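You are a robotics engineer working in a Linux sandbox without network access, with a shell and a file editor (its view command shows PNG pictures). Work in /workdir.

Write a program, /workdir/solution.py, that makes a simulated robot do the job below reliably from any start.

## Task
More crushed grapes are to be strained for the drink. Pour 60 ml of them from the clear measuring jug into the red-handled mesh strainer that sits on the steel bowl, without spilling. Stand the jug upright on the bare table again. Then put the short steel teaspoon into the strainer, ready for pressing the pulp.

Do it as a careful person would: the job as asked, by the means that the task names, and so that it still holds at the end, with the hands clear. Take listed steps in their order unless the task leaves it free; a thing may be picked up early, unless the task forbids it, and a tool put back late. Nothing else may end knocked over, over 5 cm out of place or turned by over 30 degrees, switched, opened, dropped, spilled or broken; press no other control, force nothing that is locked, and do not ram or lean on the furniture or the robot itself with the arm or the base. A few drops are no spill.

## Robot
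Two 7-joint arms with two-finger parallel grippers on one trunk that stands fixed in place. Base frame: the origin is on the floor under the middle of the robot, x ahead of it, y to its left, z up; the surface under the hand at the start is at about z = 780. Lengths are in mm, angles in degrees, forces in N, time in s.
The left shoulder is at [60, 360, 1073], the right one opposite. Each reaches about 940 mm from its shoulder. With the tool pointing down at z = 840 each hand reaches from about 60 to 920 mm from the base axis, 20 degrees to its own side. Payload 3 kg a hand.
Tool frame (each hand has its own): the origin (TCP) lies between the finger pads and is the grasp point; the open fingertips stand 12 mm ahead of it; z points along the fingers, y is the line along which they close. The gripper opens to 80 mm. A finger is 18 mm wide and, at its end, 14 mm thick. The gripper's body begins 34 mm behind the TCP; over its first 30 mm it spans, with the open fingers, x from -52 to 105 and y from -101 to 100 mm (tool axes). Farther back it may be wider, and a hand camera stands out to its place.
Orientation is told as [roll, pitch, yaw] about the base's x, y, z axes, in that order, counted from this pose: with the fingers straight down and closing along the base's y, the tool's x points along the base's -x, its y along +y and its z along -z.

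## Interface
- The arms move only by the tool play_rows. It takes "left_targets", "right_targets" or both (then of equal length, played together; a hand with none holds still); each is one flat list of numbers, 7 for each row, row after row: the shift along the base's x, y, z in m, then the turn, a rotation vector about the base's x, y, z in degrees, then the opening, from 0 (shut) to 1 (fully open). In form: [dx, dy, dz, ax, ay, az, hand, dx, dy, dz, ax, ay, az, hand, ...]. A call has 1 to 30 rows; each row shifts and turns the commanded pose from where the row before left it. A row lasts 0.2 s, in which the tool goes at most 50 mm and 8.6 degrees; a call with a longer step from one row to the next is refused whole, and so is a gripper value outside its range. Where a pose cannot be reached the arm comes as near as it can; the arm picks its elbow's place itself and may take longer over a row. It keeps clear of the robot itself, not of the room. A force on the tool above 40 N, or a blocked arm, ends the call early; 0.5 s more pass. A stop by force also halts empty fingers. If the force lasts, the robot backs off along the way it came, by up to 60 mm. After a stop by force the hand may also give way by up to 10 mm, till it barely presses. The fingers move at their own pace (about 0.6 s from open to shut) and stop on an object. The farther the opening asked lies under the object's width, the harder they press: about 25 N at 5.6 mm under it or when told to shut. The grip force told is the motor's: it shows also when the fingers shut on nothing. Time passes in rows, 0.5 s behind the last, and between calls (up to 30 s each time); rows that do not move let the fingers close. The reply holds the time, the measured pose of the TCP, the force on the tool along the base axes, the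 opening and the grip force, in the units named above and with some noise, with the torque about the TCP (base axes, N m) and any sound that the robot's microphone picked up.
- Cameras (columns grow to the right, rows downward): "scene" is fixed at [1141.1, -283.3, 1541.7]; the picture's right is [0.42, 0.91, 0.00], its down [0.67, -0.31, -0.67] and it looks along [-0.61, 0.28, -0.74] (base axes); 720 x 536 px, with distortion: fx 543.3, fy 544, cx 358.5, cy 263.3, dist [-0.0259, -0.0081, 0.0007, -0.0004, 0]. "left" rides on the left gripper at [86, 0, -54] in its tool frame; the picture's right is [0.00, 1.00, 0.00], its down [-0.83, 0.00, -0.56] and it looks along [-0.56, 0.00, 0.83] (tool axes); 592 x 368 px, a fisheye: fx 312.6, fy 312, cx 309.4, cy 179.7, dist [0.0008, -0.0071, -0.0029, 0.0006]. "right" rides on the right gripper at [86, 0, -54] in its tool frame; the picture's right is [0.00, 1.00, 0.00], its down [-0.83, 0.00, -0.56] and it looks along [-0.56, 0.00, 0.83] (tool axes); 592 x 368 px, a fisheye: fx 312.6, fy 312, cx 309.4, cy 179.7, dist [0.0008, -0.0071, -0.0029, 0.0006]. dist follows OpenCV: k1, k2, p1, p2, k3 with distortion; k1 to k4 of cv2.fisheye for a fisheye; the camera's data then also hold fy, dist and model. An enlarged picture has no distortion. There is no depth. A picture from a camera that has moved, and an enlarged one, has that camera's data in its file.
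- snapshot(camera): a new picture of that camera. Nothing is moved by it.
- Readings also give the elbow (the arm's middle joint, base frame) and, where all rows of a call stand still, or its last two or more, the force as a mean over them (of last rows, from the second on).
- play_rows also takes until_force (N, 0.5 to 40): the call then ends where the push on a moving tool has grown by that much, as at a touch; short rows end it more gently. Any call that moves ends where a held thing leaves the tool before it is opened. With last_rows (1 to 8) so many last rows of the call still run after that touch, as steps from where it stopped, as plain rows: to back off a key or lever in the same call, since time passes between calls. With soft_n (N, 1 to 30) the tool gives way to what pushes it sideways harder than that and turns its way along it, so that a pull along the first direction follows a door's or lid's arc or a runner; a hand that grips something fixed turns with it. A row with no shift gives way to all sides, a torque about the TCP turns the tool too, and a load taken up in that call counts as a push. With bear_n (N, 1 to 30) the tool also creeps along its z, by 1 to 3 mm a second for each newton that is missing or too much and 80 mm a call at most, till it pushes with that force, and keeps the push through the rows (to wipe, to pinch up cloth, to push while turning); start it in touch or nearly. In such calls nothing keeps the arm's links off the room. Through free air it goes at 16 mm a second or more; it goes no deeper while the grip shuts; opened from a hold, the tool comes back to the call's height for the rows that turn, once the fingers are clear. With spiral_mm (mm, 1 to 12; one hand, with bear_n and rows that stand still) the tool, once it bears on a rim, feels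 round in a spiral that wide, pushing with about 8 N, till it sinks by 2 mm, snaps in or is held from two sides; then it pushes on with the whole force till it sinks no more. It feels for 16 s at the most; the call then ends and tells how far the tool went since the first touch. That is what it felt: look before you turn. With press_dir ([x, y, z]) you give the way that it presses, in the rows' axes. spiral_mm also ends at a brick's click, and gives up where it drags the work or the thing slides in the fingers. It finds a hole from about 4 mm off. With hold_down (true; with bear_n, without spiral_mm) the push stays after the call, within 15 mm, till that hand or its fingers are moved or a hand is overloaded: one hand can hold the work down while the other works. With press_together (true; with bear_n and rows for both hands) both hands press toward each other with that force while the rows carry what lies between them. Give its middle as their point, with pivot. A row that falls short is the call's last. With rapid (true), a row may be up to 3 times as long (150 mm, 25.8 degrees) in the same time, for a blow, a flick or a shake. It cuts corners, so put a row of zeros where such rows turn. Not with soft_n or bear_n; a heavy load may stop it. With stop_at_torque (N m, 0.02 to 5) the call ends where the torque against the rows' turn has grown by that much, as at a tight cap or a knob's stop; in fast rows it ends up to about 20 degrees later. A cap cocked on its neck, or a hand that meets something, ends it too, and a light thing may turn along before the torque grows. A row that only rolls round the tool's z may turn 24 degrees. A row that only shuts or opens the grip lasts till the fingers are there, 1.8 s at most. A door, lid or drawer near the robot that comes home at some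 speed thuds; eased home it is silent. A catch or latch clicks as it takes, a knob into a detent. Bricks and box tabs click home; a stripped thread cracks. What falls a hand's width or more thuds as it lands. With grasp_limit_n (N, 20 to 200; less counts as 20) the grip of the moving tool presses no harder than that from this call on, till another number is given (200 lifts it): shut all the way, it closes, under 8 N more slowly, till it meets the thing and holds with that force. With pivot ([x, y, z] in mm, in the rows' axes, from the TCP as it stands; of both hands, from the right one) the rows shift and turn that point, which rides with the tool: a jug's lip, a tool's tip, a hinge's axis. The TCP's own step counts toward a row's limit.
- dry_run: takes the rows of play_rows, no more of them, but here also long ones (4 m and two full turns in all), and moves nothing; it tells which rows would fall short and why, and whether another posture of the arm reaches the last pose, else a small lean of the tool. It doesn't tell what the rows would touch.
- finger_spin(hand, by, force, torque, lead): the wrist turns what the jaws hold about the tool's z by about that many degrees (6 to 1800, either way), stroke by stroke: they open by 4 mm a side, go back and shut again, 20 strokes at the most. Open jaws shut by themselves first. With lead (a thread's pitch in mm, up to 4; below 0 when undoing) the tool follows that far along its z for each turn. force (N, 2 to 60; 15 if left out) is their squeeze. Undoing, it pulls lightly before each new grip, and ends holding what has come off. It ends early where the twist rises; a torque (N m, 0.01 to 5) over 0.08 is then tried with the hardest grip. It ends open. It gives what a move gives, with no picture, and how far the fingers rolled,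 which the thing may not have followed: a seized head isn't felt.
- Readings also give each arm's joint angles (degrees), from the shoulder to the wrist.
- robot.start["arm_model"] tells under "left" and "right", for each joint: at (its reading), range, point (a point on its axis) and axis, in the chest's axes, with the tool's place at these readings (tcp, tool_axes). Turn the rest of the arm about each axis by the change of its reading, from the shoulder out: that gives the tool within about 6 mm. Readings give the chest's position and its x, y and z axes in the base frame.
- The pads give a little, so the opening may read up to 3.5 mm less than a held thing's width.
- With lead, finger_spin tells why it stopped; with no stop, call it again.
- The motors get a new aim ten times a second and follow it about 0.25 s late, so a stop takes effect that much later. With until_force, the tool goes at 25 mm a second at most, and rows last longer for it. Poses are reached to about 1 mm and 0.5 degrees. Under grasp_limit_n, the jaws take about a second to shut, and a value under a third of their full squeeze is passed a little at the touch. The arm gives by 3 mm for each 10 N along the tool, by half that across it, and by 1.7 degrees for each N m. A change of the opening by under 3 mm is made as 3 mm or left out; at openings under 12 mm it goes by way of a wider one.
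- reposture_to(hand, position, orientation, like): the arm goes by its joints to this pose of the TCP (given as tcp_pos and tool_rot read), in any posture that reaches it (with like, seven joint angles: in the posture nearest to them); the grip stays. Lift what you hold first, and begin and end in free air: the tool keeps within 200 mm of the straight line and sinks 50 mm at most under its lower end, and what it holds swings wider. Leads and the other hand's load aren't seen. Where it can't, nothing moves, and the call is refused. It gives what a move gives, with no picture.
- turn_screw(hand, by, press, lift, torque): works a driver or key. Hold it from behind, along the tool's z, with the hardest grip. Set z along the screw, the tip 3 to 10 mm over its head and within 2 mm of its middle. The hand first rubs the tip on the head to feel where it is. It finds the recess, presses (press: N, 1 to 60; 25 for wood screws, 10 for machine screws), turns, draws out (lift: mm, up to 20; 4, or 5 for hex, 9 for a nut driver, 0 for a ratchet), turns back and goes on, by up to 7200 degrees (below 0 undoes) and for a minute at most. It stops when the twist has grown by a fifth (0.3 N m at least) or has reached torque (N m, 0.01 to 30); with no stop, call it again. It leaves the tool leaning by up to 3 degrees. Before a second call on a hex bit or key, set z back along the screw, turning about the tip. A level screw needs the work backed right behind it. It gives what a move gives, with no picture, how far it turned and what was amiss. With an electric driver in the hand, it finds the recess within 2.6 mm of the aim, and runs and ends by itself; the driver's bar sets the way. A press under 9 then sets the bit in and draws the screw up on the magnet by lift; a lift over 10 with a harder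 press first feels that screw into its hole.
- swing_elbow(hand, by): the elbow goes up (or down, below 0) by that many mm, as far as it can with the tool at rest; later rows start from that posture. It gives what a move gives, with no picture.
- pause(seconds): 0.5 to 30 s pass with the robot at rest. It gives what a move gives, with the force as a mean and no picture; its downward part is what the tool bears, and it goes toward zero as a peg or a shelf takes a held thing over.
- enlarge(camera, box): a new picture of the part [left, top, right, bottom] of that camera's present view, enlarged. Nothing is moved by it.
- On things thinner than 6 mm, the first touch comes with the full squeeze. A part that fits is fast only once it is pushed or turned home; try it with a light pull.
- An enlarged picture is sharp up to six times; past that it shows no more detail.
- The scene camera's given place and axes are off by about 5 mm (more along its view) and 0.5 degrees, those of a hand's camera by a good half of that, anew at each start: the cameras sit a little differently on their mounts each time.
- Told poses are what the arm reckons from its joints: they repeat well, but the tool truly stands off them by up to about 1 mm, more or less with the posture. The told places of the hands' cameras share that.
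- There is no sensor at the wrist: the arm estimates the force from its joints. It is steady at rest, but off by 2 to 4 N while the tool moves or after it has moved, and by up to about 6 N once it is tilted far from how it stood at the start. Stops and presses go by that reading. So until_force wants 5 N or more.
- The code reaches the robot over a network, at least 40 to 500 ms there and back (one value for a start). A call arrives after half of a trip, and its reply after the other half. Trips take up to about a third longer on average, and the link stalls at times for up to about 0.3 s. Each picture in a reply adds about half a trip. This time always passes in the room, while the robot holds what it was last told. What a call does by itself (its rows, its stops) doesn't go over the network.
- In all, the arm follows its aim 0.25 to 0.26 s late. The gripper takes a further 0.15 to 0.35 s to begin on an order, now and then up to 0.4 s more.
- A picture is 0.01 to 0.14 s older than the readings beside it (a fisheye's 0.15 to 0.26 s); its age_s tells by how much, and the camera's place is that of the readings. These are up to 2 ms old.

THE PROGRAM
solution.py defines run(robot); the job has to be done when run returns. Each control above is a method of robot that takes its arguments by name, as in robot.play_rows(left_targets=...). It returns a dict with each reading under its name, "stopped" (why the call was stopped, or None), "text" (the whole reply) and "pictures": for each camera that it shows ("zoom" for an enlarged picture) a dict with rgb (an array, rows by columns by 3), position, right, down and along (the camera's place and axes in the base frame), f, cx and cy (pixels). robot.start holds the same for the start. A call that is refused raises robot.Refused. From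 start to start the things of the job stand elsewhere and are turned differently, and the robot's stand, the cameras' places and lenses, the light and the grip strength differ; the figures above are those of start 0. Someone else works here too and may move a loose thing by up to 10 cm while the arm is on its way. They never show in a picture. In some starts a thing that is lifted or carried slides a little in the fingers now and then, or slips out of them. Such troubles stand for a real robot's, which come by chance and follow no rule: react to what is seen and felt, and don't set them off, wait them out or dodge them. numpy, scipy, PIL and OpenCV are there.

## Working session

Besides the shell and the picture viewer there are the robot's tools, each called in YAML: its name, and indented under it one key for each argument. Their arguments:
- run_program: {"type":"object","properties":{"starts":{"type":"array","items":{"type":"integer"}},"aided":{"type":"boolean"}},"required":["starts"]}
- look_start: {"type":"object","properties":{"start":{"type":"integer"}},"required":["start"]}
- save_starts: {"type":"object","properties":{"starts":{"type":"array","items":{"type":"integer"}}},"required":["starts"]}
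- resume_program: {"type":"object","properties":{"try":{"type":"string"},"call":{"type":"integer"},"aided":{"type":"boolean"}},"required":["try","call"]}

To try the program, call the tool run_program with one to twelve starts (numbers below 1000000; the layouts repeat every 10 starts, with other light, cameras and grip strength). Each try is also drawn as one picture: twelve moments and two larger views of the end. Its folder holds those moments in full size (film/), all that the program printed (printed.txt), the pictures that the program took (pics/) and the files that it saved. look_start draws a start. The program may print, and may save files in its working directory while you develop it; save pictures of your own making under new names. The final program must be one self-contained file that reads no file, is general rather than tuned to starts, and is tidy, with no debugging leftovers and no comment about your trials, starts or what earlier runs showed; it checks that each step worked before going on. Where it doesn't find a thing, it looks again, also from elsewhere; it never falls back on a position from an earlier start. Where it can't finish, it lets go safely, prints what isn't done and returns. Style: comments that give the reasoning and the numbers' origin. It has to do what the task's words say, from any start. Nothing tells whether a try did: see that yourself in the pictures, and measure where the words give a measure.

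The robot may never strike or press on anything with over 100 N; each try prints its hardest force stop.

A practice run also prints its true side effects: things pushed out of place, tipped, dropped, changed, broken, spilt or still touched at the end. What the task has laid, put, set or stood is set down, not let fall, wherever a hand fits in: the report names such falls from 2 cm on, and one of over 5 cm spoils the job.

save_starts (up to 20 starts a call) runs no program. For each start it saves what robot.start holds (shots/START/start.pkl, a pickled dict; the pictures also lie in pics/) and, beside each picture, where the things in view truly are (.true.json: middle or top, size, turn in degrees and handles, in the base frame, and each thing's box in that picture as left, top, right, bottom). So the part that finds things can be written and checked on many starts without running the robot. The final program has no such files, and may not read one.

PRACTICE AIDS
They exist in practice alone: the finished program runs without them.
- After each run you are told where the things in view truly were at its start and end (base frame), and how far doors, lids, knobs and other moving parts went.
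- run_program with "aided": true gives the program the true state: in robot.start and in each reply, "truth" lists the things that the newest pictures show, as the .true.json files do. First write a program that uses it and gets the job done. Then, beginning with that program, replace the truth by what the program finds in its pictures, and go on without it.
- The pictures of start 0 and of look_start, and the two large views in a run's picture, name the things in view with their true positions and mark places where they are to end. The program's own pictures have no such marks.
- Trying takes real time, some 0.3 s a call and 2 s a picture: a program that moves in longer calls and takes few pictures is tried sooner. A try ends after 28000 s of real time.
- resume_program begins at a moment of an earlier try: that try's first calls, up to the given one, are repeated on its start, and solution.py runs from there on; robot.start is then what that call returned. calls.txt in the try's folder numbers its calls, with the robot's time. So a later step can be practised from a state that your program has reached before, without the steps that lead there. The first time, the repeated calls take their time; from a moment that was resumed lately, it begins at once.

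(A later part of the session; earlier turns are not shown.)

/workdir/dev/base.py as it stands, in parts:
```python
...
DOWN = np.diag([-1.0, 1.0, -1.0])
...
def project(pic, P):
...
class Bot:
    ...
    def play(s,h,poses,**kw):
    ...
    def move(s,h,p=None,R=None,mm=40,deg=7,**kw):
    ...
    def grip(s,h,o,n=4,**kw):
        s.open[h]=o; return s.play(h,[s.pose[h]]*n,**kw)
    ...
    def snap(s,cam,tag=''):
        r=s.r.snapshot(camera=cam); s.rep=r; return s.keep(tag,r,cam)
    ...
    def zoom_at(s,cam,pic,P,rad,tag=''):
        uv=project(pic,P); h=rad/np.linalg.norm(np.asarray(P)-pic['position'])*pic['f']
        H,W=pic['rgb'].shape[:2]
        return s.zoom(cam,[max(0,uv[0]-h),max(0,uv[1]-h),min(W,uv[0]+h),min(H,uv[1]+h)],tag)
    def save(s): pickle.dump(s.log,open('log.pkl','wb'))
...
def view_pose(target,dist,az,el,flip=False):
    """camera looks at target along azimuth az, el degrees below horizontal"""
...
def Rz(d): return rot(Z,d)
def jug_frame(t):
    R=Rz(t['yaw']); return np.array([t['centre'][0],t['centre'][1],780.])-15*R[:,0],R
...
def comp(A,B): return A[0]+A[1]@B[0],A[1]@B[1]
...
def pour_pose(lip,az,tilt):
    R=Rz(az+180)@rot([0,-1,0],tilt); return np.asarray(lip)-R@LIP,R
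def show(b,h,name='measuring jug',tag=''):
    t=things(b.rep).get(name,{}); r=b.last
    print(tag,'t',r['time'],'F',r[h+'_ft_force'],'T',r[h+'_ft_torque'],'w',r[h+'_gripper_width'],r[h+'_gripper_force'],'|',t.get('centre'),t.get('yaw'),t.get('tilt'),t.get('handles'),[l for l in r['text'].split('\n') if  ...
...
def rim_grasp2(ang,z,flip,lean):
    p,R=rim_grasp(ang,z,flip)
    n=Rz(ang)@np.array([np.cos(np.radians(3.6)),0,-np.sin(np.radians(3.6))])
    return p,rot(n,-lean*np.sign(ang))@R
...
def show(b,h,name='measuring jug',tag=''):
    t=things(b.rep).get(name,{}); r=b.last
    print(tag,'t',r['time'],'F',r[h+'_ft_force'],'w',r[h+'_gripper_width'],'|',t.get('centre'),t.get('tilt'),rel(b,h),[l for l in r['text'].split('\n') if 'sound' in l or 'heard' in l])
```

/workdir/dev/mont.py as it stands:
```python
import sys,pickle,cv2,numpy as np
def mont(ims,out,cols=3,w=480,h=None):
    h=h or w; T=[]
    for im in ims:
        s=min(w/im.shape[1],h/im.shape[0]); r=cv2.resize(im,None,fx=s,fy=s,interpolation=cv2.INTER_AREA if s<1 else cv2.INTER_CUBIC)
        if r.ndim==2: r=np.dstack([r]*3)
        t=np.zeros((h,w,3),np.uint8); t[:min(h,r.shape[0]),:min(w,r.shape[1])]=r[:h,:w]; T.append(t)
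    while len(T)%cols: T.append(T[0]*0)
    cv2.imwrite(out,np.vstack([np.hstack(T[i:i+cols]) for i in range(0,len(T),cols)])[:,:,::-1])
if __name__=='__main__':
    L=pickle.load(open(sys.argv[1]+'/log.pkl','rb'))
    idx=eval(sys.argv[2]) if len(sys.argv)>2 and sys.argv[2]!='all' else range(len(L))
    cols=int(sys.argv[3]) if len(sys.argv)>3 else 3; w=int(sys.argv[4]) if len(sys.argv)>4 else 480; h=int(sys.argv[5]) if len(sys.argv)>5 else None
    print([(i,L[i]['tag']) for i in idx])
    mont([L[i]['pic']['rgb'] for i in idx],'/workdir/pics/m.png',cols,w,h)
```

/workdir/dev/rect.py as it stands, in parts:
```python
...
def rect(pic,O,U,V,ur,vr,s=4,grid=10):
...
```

View /workdir/pics/m.png

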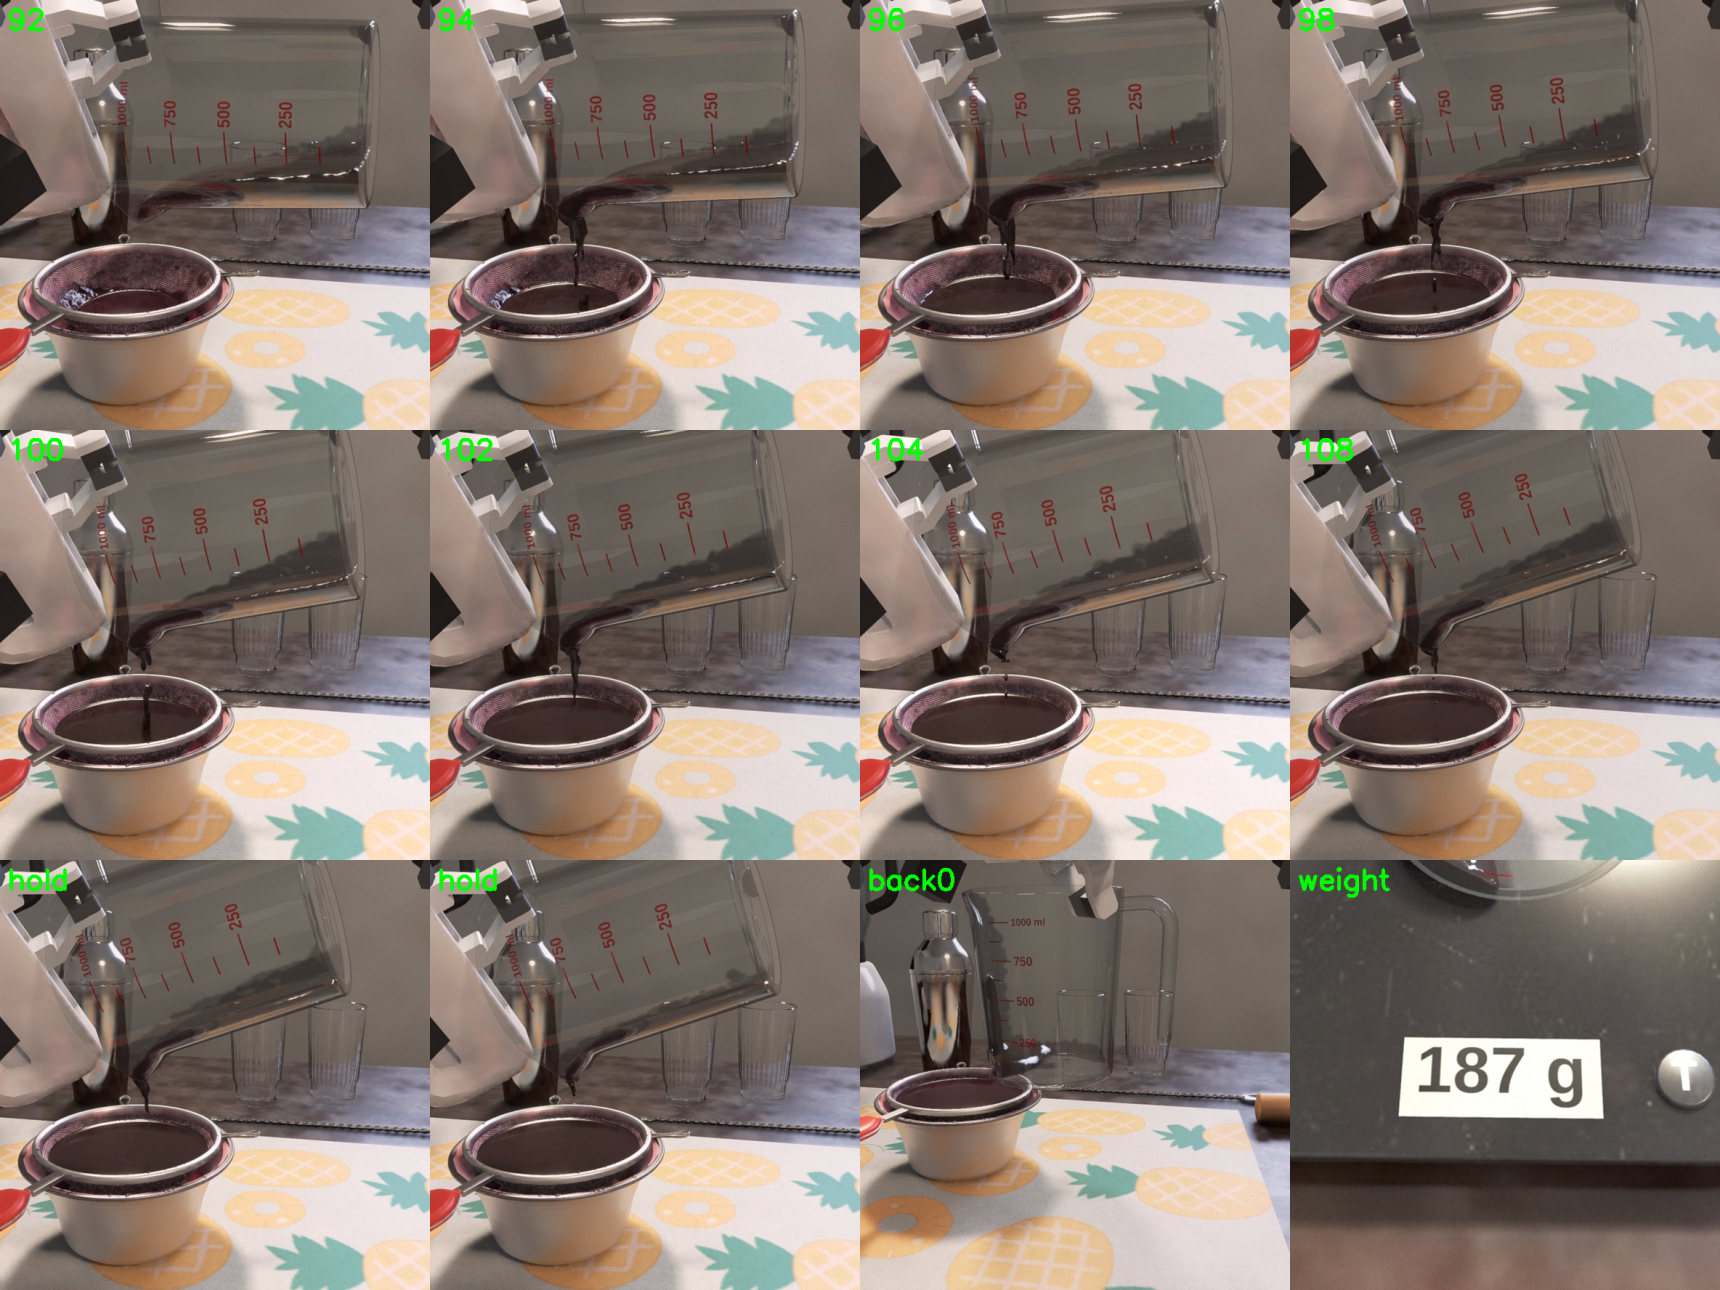

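```bash
cd /workdir && cat > dev/e7.py <<'EOF'
def run(robot):
    b=Bot(robot); H='left'; O='right'
    S=np.array([802,51,850.]); P=np.array([462,-296,786.])
    G=rim_grasp2(-33.75,130,1,30)
    SC=S+[730-802,670-51,0]
    az=80; d=Rz(az)[:,0]
    lip=S-d*5
    def pose(t):
        J=pour_pose([lip[0],lip[1],0],az,t)
        low=comp(J,(np.array([-51,0,0]),np.eye(3)))[0][2]
        z=max(S[2]+40, S[2]+25-low-max(0,t-40)*1.2)
        return comp(pour_pose([lip[0],lip[1],z],az,t),G)
    b.move(O,*view_pose(S+[0,0,-10],330,35,32))
    pic=b.snap(O,'w'); sc=b.snap('scene','w')
    def look(tag):
        b.zoom_at(O,pic,S+[0,0,-5],80,tag); b.zoom_at('scene',sc,S+[0,0,-5],75,'t')
    b.play(H,[pose(t) for t in np.arange(80,90.1,1)]); look('90')
    for t in np.arange(91,97.1,1):
        b.play(H,[pose(t-.5),pose(t)]); look(str(t))
        for k in range(3):
            b.play(H,[pose(t)]*(1+3*k)); look(str(t))
    b.play(H,[pose(t) for t in np.arange(t-3,59,-3)]); look('back')
    for k in range(3):
        b.last=robot.pause(seconds=30); look('wait')
    b.play(H,[pose(t) for t in np.arange(57,29,-3)])
    b.move(O,[450,-300,1100],DOWN)
    q,Q=comp((np.array([SC[0]+20,SC[1],799.]),Rz(-80)),G)
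    b.move(H,q+[0,0,90],Q,mm=20); b.snap(H,'w'); show(b,H); b.move(H,q+[0,0,30],Q,mm=20); b.move(H,q+[0,0,-5],Q,mm=2,until_force=6)
    b.grip(H,0.35,10); b.move(H,q+[0,0,70]); b.move(H,[SC[0]-90,SC[1],1020],DOWN); pic=b.snap(H,'w'); b.zoom_at(H,pic,[SC[0]-80,SC[1],800],60,'weight')
    b.move(H,[500,400,1150],DOWN)
    for a,e in [(-20,65),(-70,40)]:
        b.move(H,*view_pose(S,280,a,e)); b.grip(H,1,2); pic=b.snap(H,'w'); b.zoom_at(H,pic,S,85,'str')
    b.move(H,[500,400,1150],DOWN)
    for a,e in [(0,88),(86,88),(86,45),(86,20)]:
        b.move(O,*view_pose(P,230,a,e)); b.grip(O,1,2); pic=b.snap(O,'w'); b.zoom_at(O,pic,P,82,'spoon')
    b.save()
EOF
cat dev/base.py dev/e7.py > solution.py
```

```text
(no output)
```

resume_program:
  try: "runs/007_start4"
  call: 65
  aided: true

```text
start 4: the program ran to its end; ended at 272 s after 140 calls; force stops 0; side effects: none; picture: runs/010_start4/film.png
truly, at the start (base frame, mm): measuring jug middle [466.0, 187.0, 852.0], turned -101.0 degrees; mesh strainer middle [743.0, 71.0, 830.0], turned -112.0 degrees; dark wooden table top [820.0, 50.0, 780.0], turned -90.0 degrees; teaspoon middle [462.0, -296.0, 784.0], turned 176.0 degrees; ice cube middle [653.0, -317.0, 792.0], turned 148.0 degrees; ice cube middle [664.0, -289.0, 792.0], turned -104.0 degrees; ice cube middle [690.0, -267.0, 792.0], turned 102.0 degrees; ice cube middle [666.0, -352.0, 792.0], turned 147.0 degrees; ice dish middle [695.0, -315.0, 798.0], turned -90.0 degrees; ice cube middle [695.0, -328.0, 792.0], turned 132.0 degrees; ice cube middle [706.0, -296.0, 792.0], turned 146.0 degrees; ice cube middle [701.0, -361.0, 792.0], turned -140.0 degrees; black grape middle [674.0, 390.0, 791.0], turned -83.0 degrees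; ice cube middle [740.0, -301.0, 792.0], turned 3.0 degrees; ice cube middle [733.0, -340.0, 792.0], turned -3.0 degrees; black grape middle [706.0, 385.0, 791.0], turned 39.0 degrees
truly, at the end (base frame, mm): measuring jug middle [749.0, 656.0, 870.0], turned -80.0 degrees; mesh strainer middle [742.0, 71.0, 830.0], turned -112.0 degrees; dark wooden table top [820.0, 50.0, 780.0], turned -90.0 degrees; teaspoon middle [462.0, -296.0, 784.0], turned 176.0 degrees; ice cube middle [653.0, -317.0, 792.0], turned 148.0 degrees; ice cube middle [666.0, -352.0, 792.0], turned 147.0 degrees; lemon half middle [675.0, -495.0, 813.0], turned -90.0 degrees; ice cube middle [664.0, -289.0, 792.0], turned -104.0 degrees; ice cube middle [701.0, -361.0, 792.0], turned -140.0 degrees; ice cube middle [695.0, -328.0, 792.0], turned 132.0 degrees; ice dish middle [695.0, -315.0, 798.0], turned -90.0 degrees; ice cube middle [690.0, -267.0, 792.0], turned 102.0 degrees; ice cube middle [706.0, -296.0, 792.0], turned 146.0 degrees; ice cube middle [733.0, -340.0, 792.0], turned -3.0 degrees; lemon half middle [710.0, -565.0, 811.0], turned 10.0 degrees; ice cube middle [740.0, -301.0, 792.0], turned 3.0 degrees
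truly, parts that move: kitchen scale tare button slides from 0 (shut) to 2 (open) mm: -0 at the start, -0 to -0 on the way, -0 at the end; blender speed dial turns from 0 (shut) to 120 (open) degrees: 0 at the start, 0 to 0 on the way, 0 at the end
 t 231.7 F [2.2, 1.2, -4.5] w 3.1 | [751.0, 655.0, 946.0] 3 ([33.0, 40.0, 70.0], [-11.0, -26.0, 84.0]) []
STOPPED stopped in row 12 (left hand): the force on the tool changed by as much as was asked; the commanded pose now lies on the row's line, as far along as the tool got
off by left 22.0 0.5 [-5.0, 30.5, -19.8, 102.6, 54.3, 34.8, -87.0]
off by left 13.6 0.7 [26.9, 58.9, -14.7, 30.6, 12.7, 100.4, 0.1]
off by left 13.9 0.5 [19.5, 29.4, -8.5, 89.9, 22.0, 54.5, -69.2]
off by left 13.3 0.8 [14.5, -24.3, -18.2, 130.4, -7.2, 72.5, 0.3]
```

```bash
cd /workdir/runs/010_start4 && python3 - <<'EOF'
import pickle,sys,numpy as np,cv2
sys.path.insert(0,'/workdir/dev')
from mont import mont
L=pickle.load(open('log.pkl','rb'))
print([(i,l['tag']) for i,l in enumerate(L) if l['tag'] not in 'tw'])
def g(i,f=True):
    im=L[i]['pic']['rgb']; im=(im[::-1,::-1] if f else im).copy(); cv2.putText(im,L[i]['tag'],(10,40),0,1.3,(0,255,0),3); return im
mont([g(2),g(44),g(60),g(66),g(3,0),g(61,0),g(70),g(72),g(74),g(78),g(80),g(82)],'/workdir/pics/m.png',4,430)
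EOF
```

```text
[(2, '90'), (4, '91.0'), (6, '91.0'), (8, '91.0'), (10, '91.0'), (12, '92.0'), (14, '92.0'), (16, '92.0'), (18, '92.0'), (20, '93.0'), (22, '93.0'), (24, '93.0'), (26, '93.0'), (28, '94.0'), (30, '94.0'), (32, '94.0'), (34, '94.0'), (36, '95.0'), (38, '95.0'), (40, '95.0'), (42, '95.0'), (44, '96.0'), (46, '96.0'), (48, '96.0'), (50, '96.0'), (52, '97.0'), (54, '97.0'), (56, '97.0'), (58, '97.0'), (60, 'back'), (62, 'wait'), (64, 'wait'), (66, 'wait'), (70, 'weight'), (72, 'str'), (74, 'str'), (76, 'spoon'), (78, 'spoon'), (80, 'spoon'), (82, 'spoon')]
```

View /workdir/pics/m.png

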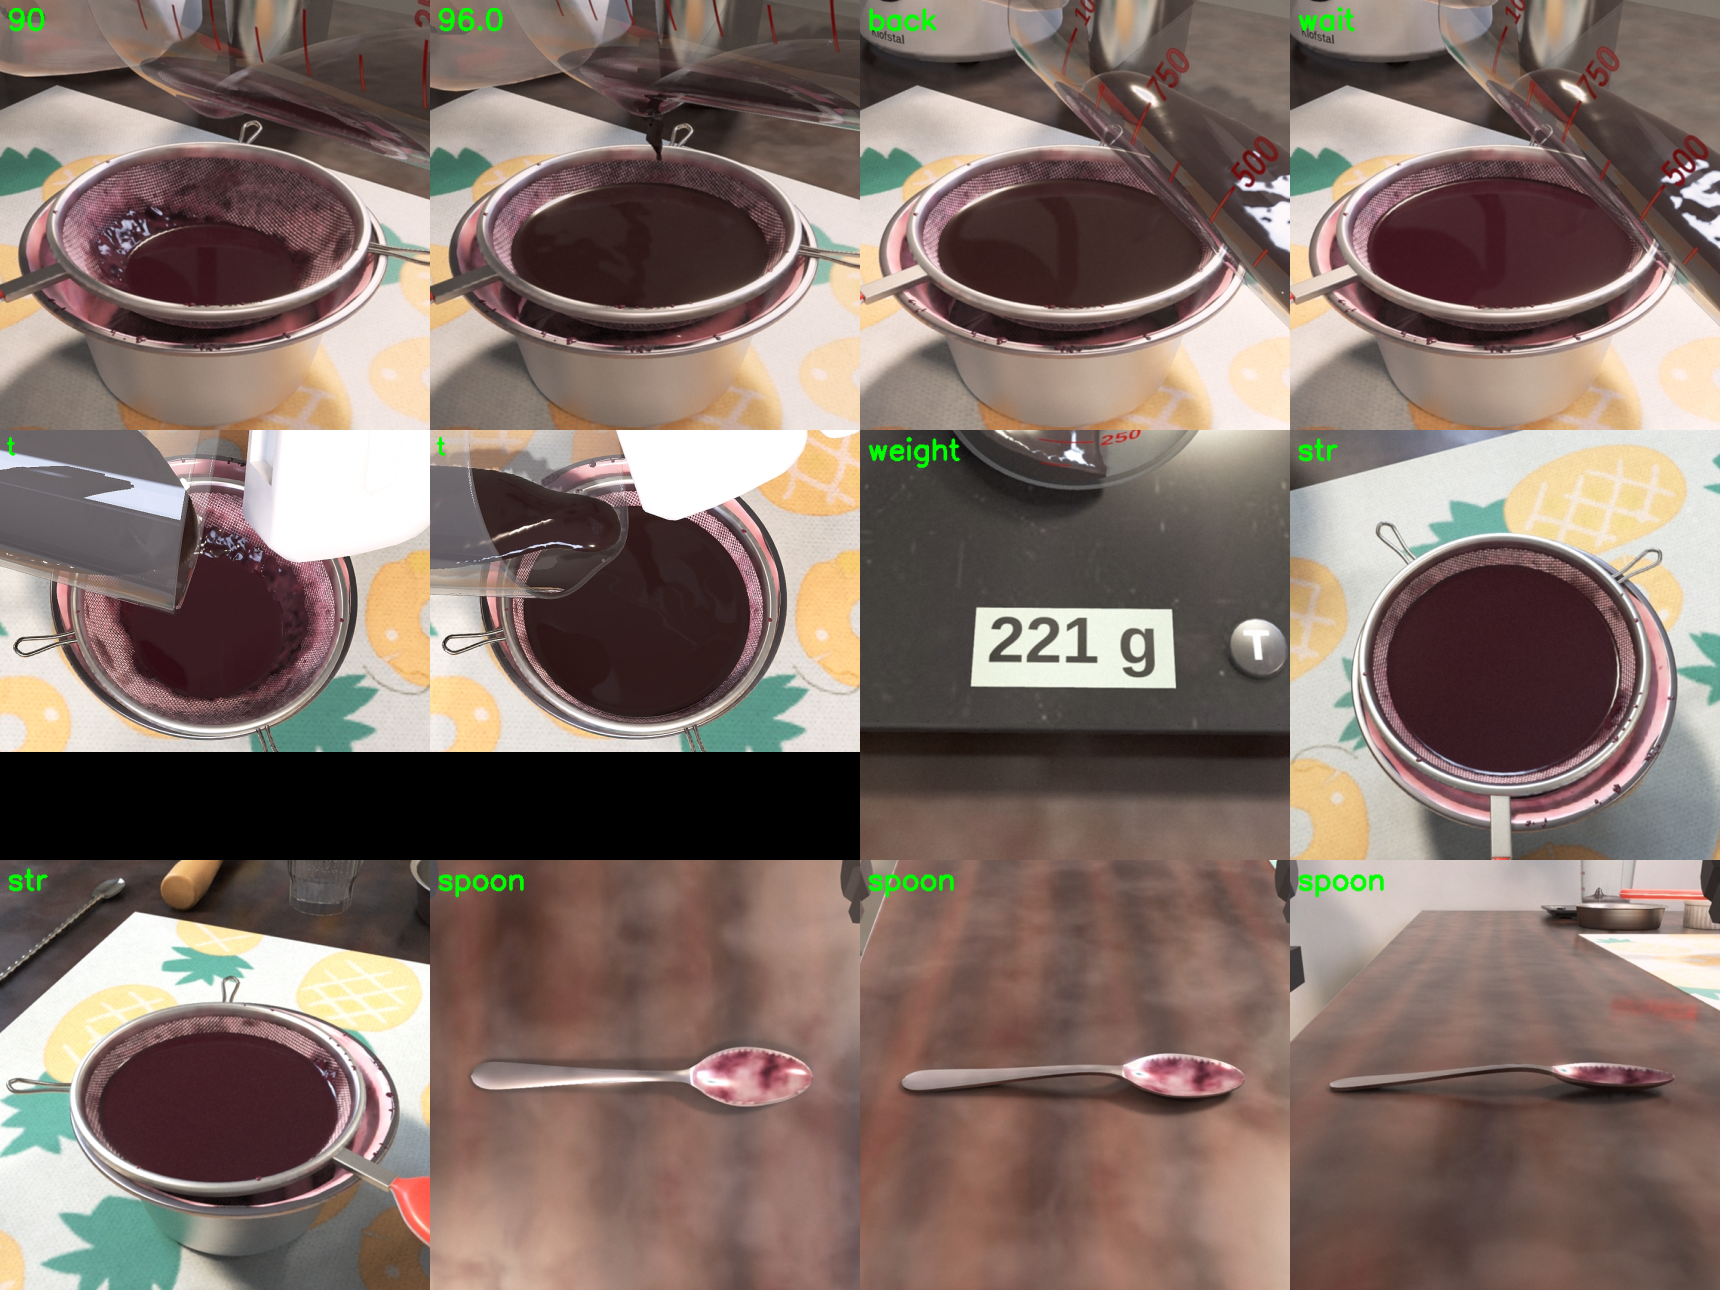

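```bash
cd /workdir && cat > dev/s1.py <<'EOF'
import sys; sys.path.insert(0,'/workdir/dev')
from base import *
from mont import mont
from rect import rect
L=pickle.load(open('runs/010_start4/log.pkl','rb'))
L2=pickle.load(open('runs/002_start4/log.pkl','rb'))
h=Rz(176)[:,0]; t=Rz(176)[:,1]; P=np.array([462,-296,780.])
a=rect(L[76]['pic'],P+6*Z,h,t,(-85,85),(-20,20),s=8)
b=rect(L[78]['pic'],P+6*Z,h,t,(-85,85),(-20,20),s=8)
c=rect(L[82]['pic'],P,h,Z,(-85,85),(-15,25),s=8)
d=rect(L[80]['pic'],P,h,Z,(-85,85),(-15,25),s=8)
mont([a,b,c,d],'pics/m.png',1,1360,320)
S=np.array([802,51,849.]); h=Rz(158)[:,0]; t=Rz(158)[:,1]
a=rect(L[72]['pic'],S,h,t,(-90,90),(-90,90),s=4)
b=rect(L2[1]['pic'],S,h,t,(-80,200),(-90,90),s=4)
cv2.imwrite('pics/m2.png',np.hstack([a,b])[:,:,::-1])
EOF
python3 dev/s1.py
```

```text
(no output)
```

View /workdir/pics/m.png

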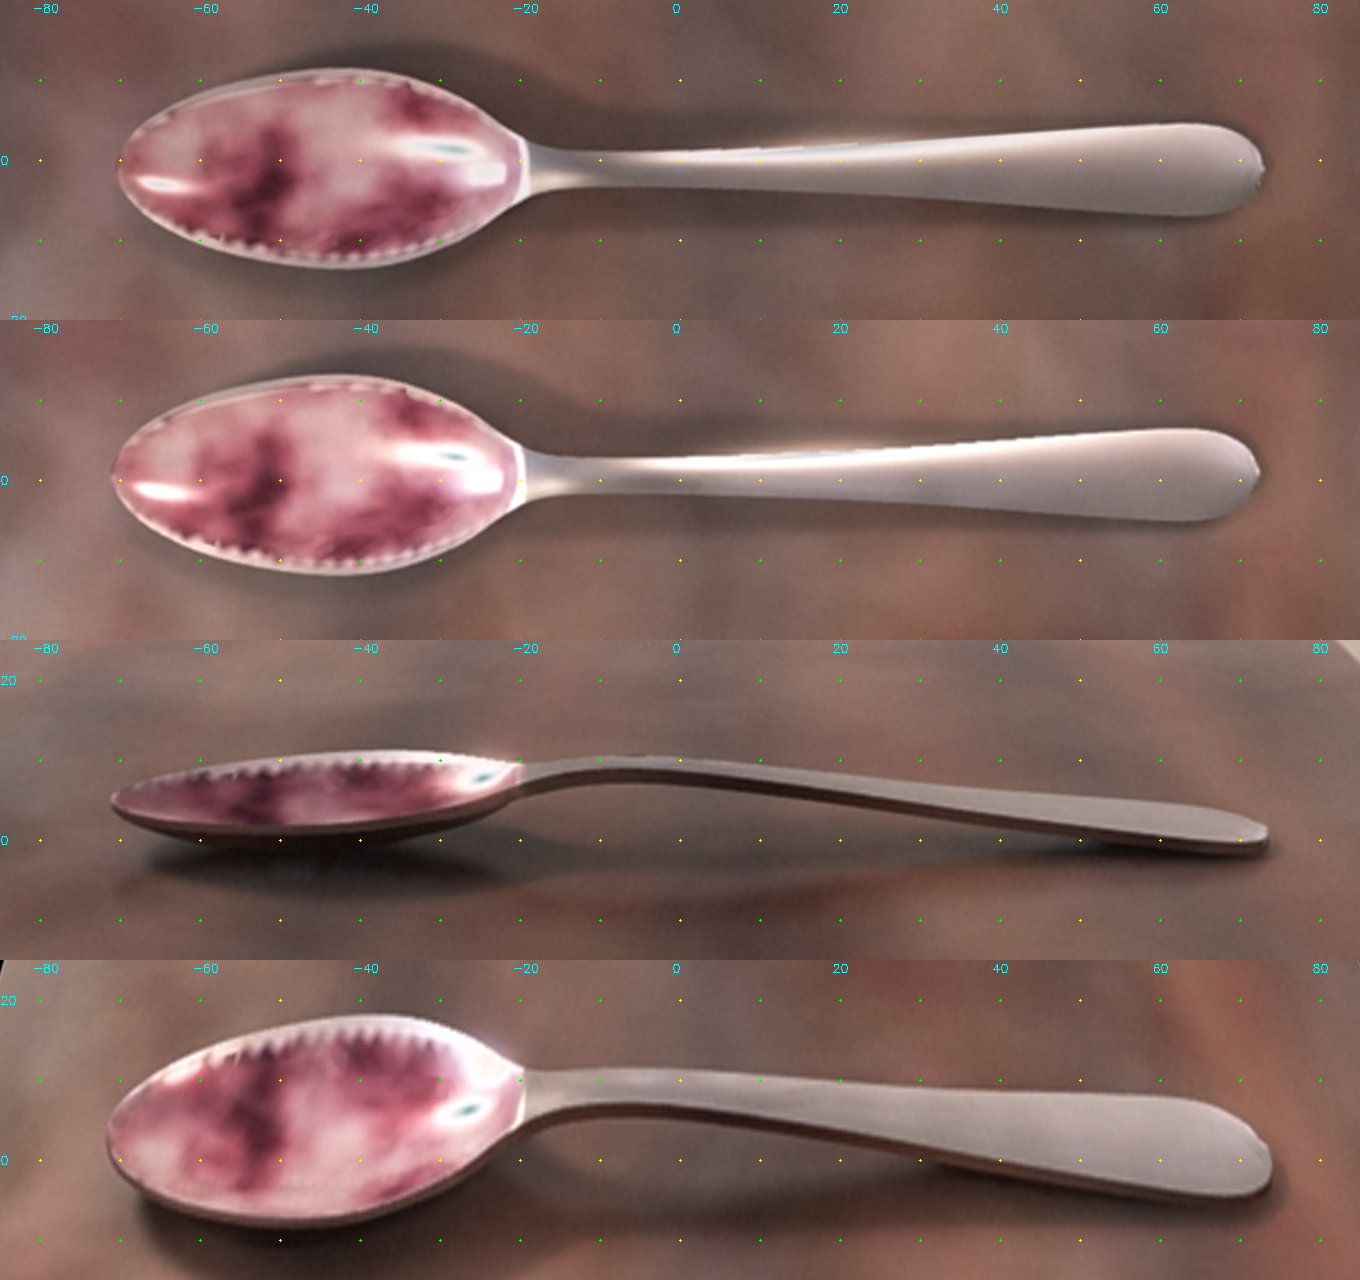

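View /workdir/pics/m2.png

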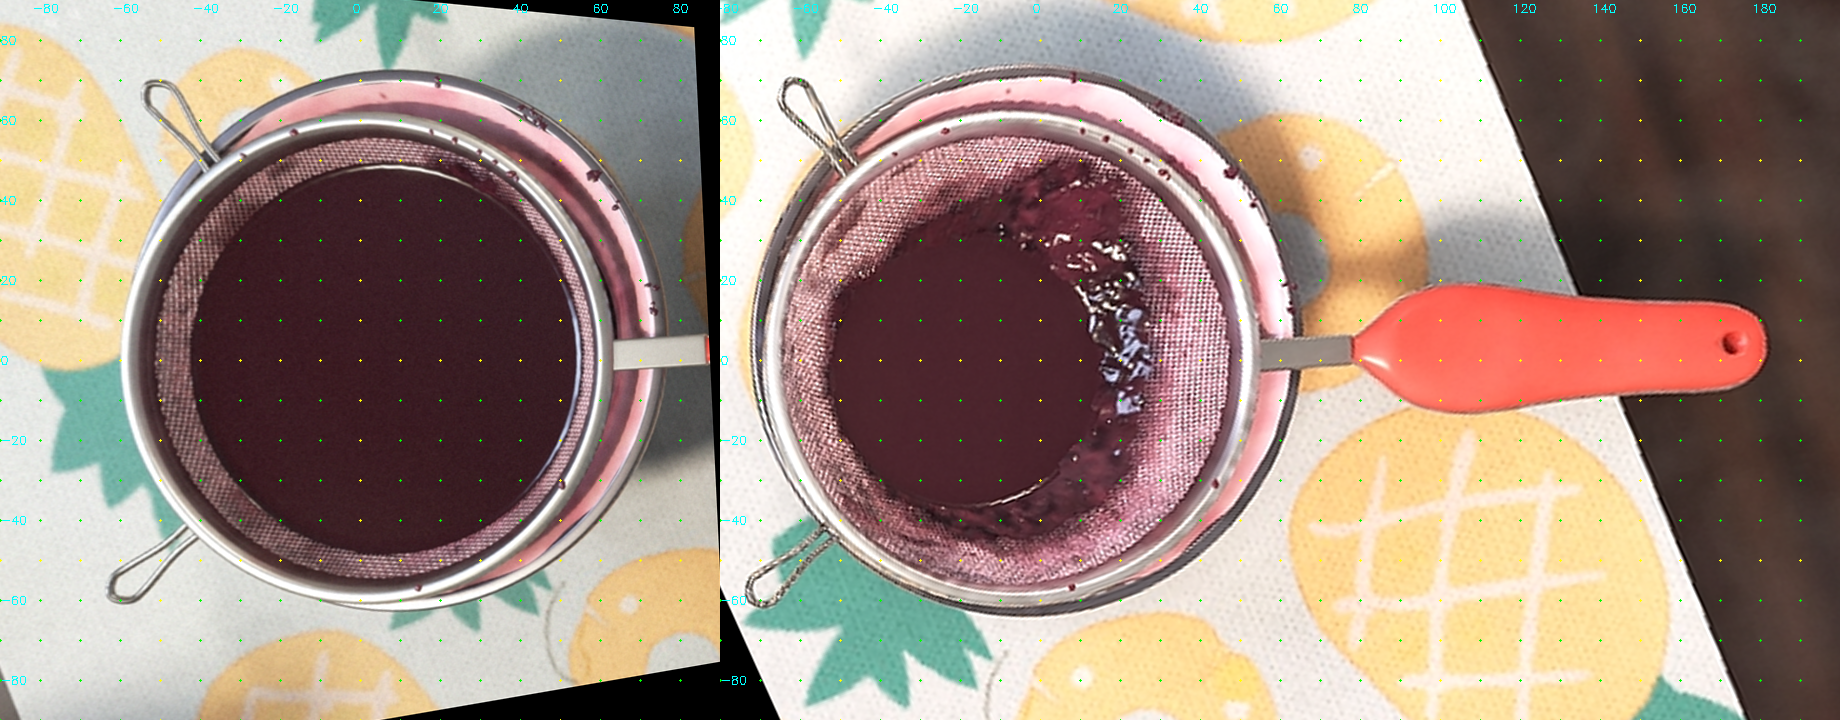

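```bash
cd /workdir && cat > dev/s2.py <<'EOF'
import sys; sys.path.insert(0,'/workdir/dev')
from base import *
from mont import mont
def strip(pic,C,r,lo=-32,hi=14,s=6,n=1400):
    a=np.linspace(0,2*np.pi,n,endpoint=False); v=np.asarray(C)-pic['position']; a=a+np.arctan2(v[1],v[0])+np.pi
    E=np.stack([np.cos(a),np.sin(a),0*a],1); T=np.stack([-np.sin(a),np.cos(a),0*a],1)
    P=C+r*E; V=P-pic['position']; N=np.cross(V,T); N/=np.linalg.norm(N,axis=1)[:,None]; N*=np.sign((N*E).sum(1))[:,None]
    o=np.arange(hi,lo,-1/s)
    uv=project(pic,P[None]+o[:,None,None]*N[None]).astype(np.float32)
    im=cv2.remap(pic['rgb'],uv[...,0],uv[...,1],cv2.INTER_CUBIC)
    for k in range(-30,14,2): im[int((hi-k)*s),::20]=(0,255,0) if k%10 else (255,255,0); im[int((hi-k)*s),1::20]=(0,255,0) if k%10 else (255,255,0)
    return im
if __name__=='__main__':
    L=pickle.load(open('runs/010_start4/log.pkl','rb'))
    S=np.array([800.5,51,848.5])
    cv2.imwrite('pics/m.png',np.vstack([strip(L[i]['pic'],S,58.5) for i in (72,74,2,34)])[:,:,::-1])
EOF
python3 dev/s2.py
```

```text
(no output)
```

View /workdir/pics/m.png

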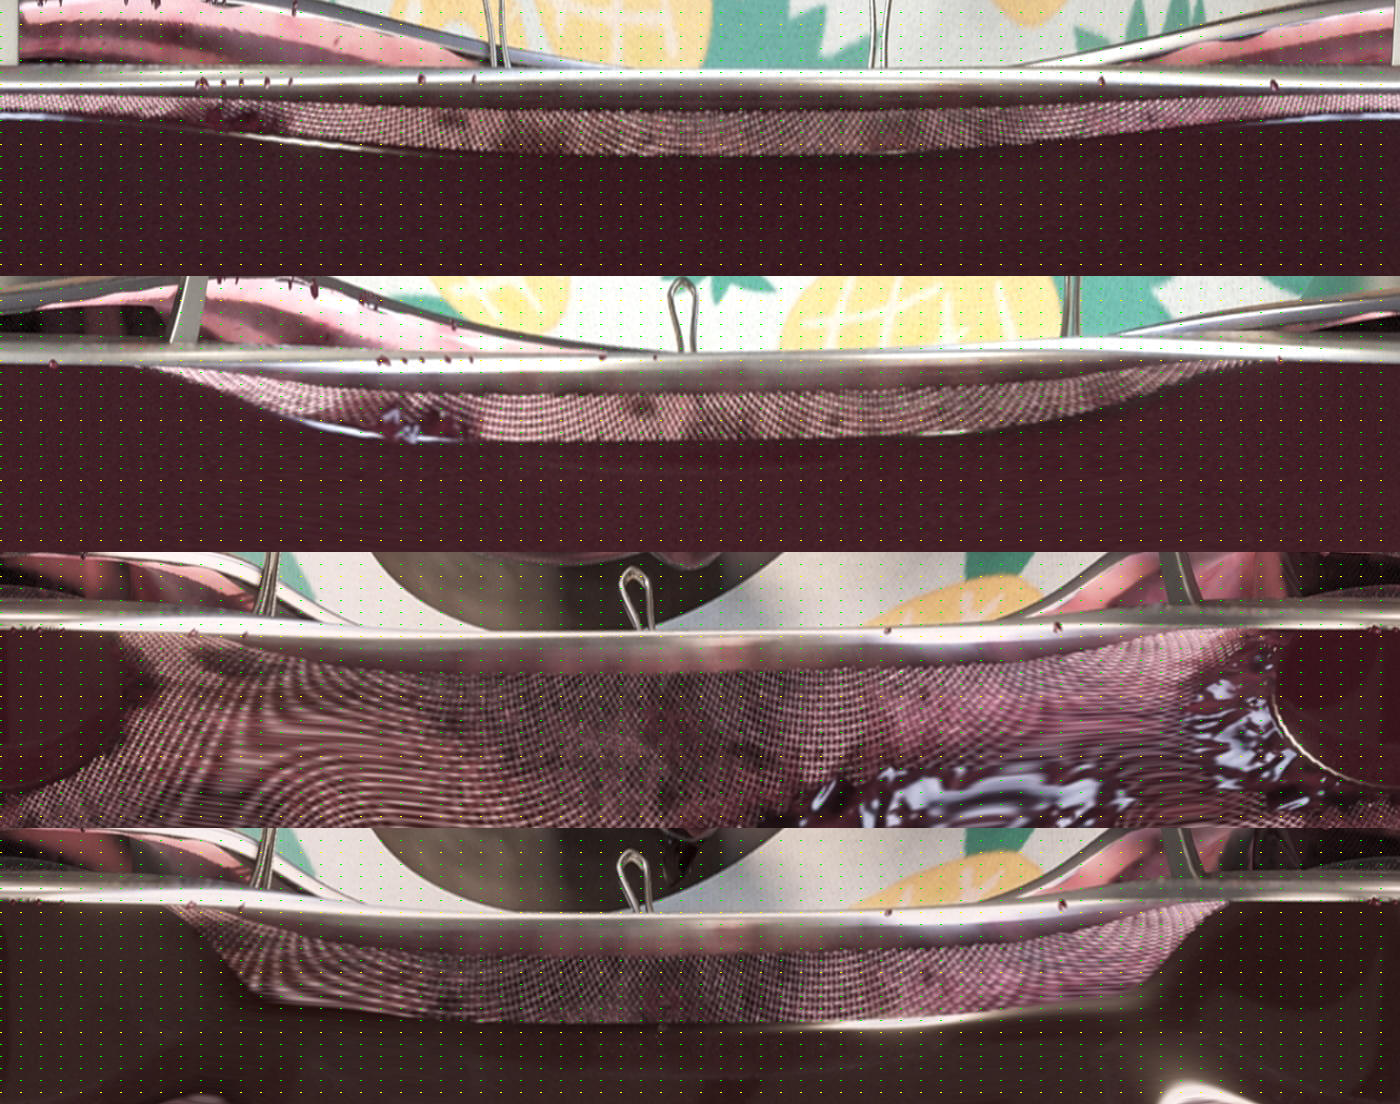

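```bash
cd /workdir && cat > dev/d1.py <<'EOF'
import sys,json; sys.path.insert(0,'/workdir/dev')
from base import *
from mont import mont
def truth(i):
    T={}
    for k in (i%10,i%10+10):
      for c in ['scene','left','right']:
        for t in json.load(open(f'/workdir/shots/{k}/pics/000_{c}.true.json'))['things']: T[t['name']]=t
    return T
X=np.arange(230,1000,2.); Y=np.arange(-700,800,2.)
def field(pic,z):
    x=np.arange(230-.5,1000-.5,1.); y=np.arange(-700-.5,800-.5,1.)
    P=np.stack(np.broadcast_arrays(x[None,:],y[:,None],z),-1)
    uv=project(pic,P).astype(np.float32)
    g=np.log(cv2.GaussianBlur(pic['rgb'].astype(np.float32).mean(2),(0,0),0.7)+25)
    gx=cv2.Sobel(g,cv2.CV_32F,1,0)/8; gy=cv2.Sobel(g,cv2.CV_32F,0,1)/8
    m=np.hypot(gx,gy); eps=2*np.median(m); w=m*m/(m*m+eps*eps)
    R=lambda a:cv2.remap(a,uv[...,0],uv[...,1],cv2.INTER_LINEAR)
    gx,gy,w=R(gx),R(gy),R(w)
    dx=np.gradient(uv,axis=1); dy=np.gradient(uv,axis=0)
    G=(gx*dx[...,0]+gy*dx[...,1])+1j*(gx*dy[...,0]+gy*dy[...,1])
    F=w*G*G/(abs(G)**2+1e-14)
    F=cv2.resize(np.dstack([F.real,F.imag]).astype(np.float32),(len(X),len(Y)),interpolation=cv2.INTER_AREA)
    return F
def match(F,pts,nrm,part):
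    pad=45; Fp=np.pad(F,((pad,pad),(pad,pad),(0,0))); a,b=Fp[...,0].copy(),Fp[...,1].copy(); H,W=F.shape[:2]
    out=np.zeros((part.max()+1,H,W),np.float32)
    for p,n,k in zip(pts,nrm,part):
        i,j=int(round(p.imag/2))+pad,int(round(p.real/2))+pad; n2=np.complex64(n*n/np.sum(part==k))
        out[k]+=a[i:i+H,j:j+W]*n2.real+b[i:i+H,j:j+W]*n2.imag
    out.sort(0)
    return out[:len(out)//2+1].mean(0)
SP=np.array([(-72,0),(-69,4),(-60,8.7),(-50,11.8),(-42,12.5),(-30,10),(-20,3.8),(-12,2.2),(0,2.3),(20,3.2),(40,4.6),(60,5.8),(68,4.7),(73,0)])
if __name__=='__main__':
  for i in range(20):
    d=pickle.load(open(f'shots/{i}/start.pkl','rb')); T=truth(i); J=jug_frame(T['measuring jug'])[0]
    e=np.exp(2j*np.pi*np.arange(96)/96); tot=0; per=[]; t0=time.time()
    near=np.hypot(X[None]-J[0],Y[:,None]-J[1])<14
    for c in ['scene','left','right']:
        s=match(field(d['pictures'][c],924),59.5*e,e,np.arange(96)//12)
        s=cv2.dilate(s,np.ones((7,7) if c=='scene' else (5,5))); per.append('%.2f/%.2f'%(s[near].max(),s[~near].max())); tot=tot+np.maximum(s,0)
    print(i,'jug',per,'%.2f/%.2f'%(tot[near].max(),tot[~near].max()),end=' ')
    s=np.linspace(-71,71,40); w=np.interp(s,*SP.T); p=s+1j*w; n=1j*np.gradient(p); n/=abs(n); k=np.digitize(s,[-42,-15,30])
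    p=np.r_[p,p.conj()]; n=np.r_[n,n.conj()]; k=np.r_[k,k+4]
    Fs=[field(d['pictures'][c],786) for c in ['scene','left','right']]
    J=T['teaspoon']['centre']; near=np.hypot(X[None]-J[0],Y[:,None]-J[1])<30
    A=[]
    for a in range(0,360,4):
        r=np.exp(1j*np.radians(a)); A.append(sum(np.maximum(0,cv2.dilate(match(F,p*r,n*r,k),np.ones((5,5)))) for F in Fs))
    A=np.array(A); tot=A.max(0); m=np.unravel_index(A.argmax(),A.shape)
    print('spoon %.2f/%.2f'%(tot[near].max(),tot[~near].max()),m[0]*4,T['teaspoon']['yaw']%360,'%.1fs'%(time.time()-t0))
EOF
python3 dev/d1.py
```

```text
0 jug ['0.36/0.84', '0.33/0.30', '0.51/0.90'] 1.19/0.90 spoon 1.33/1.16 12 12.0 7.6s
1 jug ['0.19/0.86', '0.56/0.83', '0.00/0.37'] 0.75/0.99 spoon 1.24/1.26 4 268.0 7.5s
2 jug ['0.23/0.64', '0.10/0.28', '0.00/0.31'] 0.33/0.64 spoon 0.50/1.38 88 251.0 7.3s
3 jug ['0.22/0.69', '0.27/0.93', '0.00/0.29'] 0.48/0.96 spoon 1.11/1.26 284 272.0 8.0s
4 jug ['0.37/0.73', '0.06/0.65', '0.00/0.28'] 0.42/0.79 spoon 1.36/1.53 276 176.0 8.1s
5 jug ['0.46/0.66', '0.53/0.89', '0.08/0.50'] 1.07/0.90 spoon 1.71/1.38 352 351.0 7.8s
6 jug ['0.40/0.66', '0.08/0.92', '0.03/0.35'] 0.51/1.02 spoon 1.58/1.47 188 186.0 7.6s
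7 jug ['0.14/0.64', '0.00/0.44', '0.00/0.52'] 0.14/0.66 spoon 0.47/1.28 276 103.0 7.8s
8 jug ['0.54/0.50', '0.33/0.93', '0.00/0.46'] 0.87/0.99 spoon 1.73/1.54 76 75.0 8.2s
9 jug ['0.34/0.54', '0.01/0.58', '0.00/0.84'] 0.35/0.84 spoon 0.59/1.42 180 167.0 8.1s
10 jug ['0.10/0.73', '0.48/0.34', '0.51/0.46'] 1.10/0.74 spoon 1.55/1.58 184 12.0 7.9s
11 jug ['0.26/0.56', '0.59/0.54', '0.00/0.28'] 0.85/0.59 spoon 1.31/1.42 356 268.0 8.2s
12 jug ['0.45/0.65', '0.18/0.40', '0.00/0.35'] 0.56/0.82 spoon 0.63/1.21 276 251.0 8.2s
13 jug ['0.10/0.67', '0.38/0.56', '0.00/0.31'] 0.38/0.68 spoon 1.03/1.28 288 272.0 8.0s
14 jug ['0.43/0.70', '0.28/0.92', '0.00/0.31'] 0.70/0.95 spoon 1.26/1.66 184 176.0 8.0s
15 jug ['0.46/0.66', '0.00/0.29', '0.00/0.32'] 0.46/0.66 spoon 0.85/1.14 280 351.0 7.8s
16 jug ['0.48/0.69', '0.00/0.55', '0.00/0.33'] 0.48/0.69 spoon 0.96/1.52 4 186.0 7.7s
17 jug ['0.24/0.59', '0.04/0.33', '0.00/0.28'] 0.28/0.59 spoon 0.65/1.28 96 103.0 9.4s
18 jug ['0.56/0.67', '0.01/0.36', '0.00/0.30'] 0.56/0.70 spoon 1.31/1.37 176 75.0 9.9s
19 jug ['0.49/0.75', '0.13/0.32', '0.00/0.35'] 0.62/0.77 spoon 0.60/1.53 276 167.0 10.2s
```

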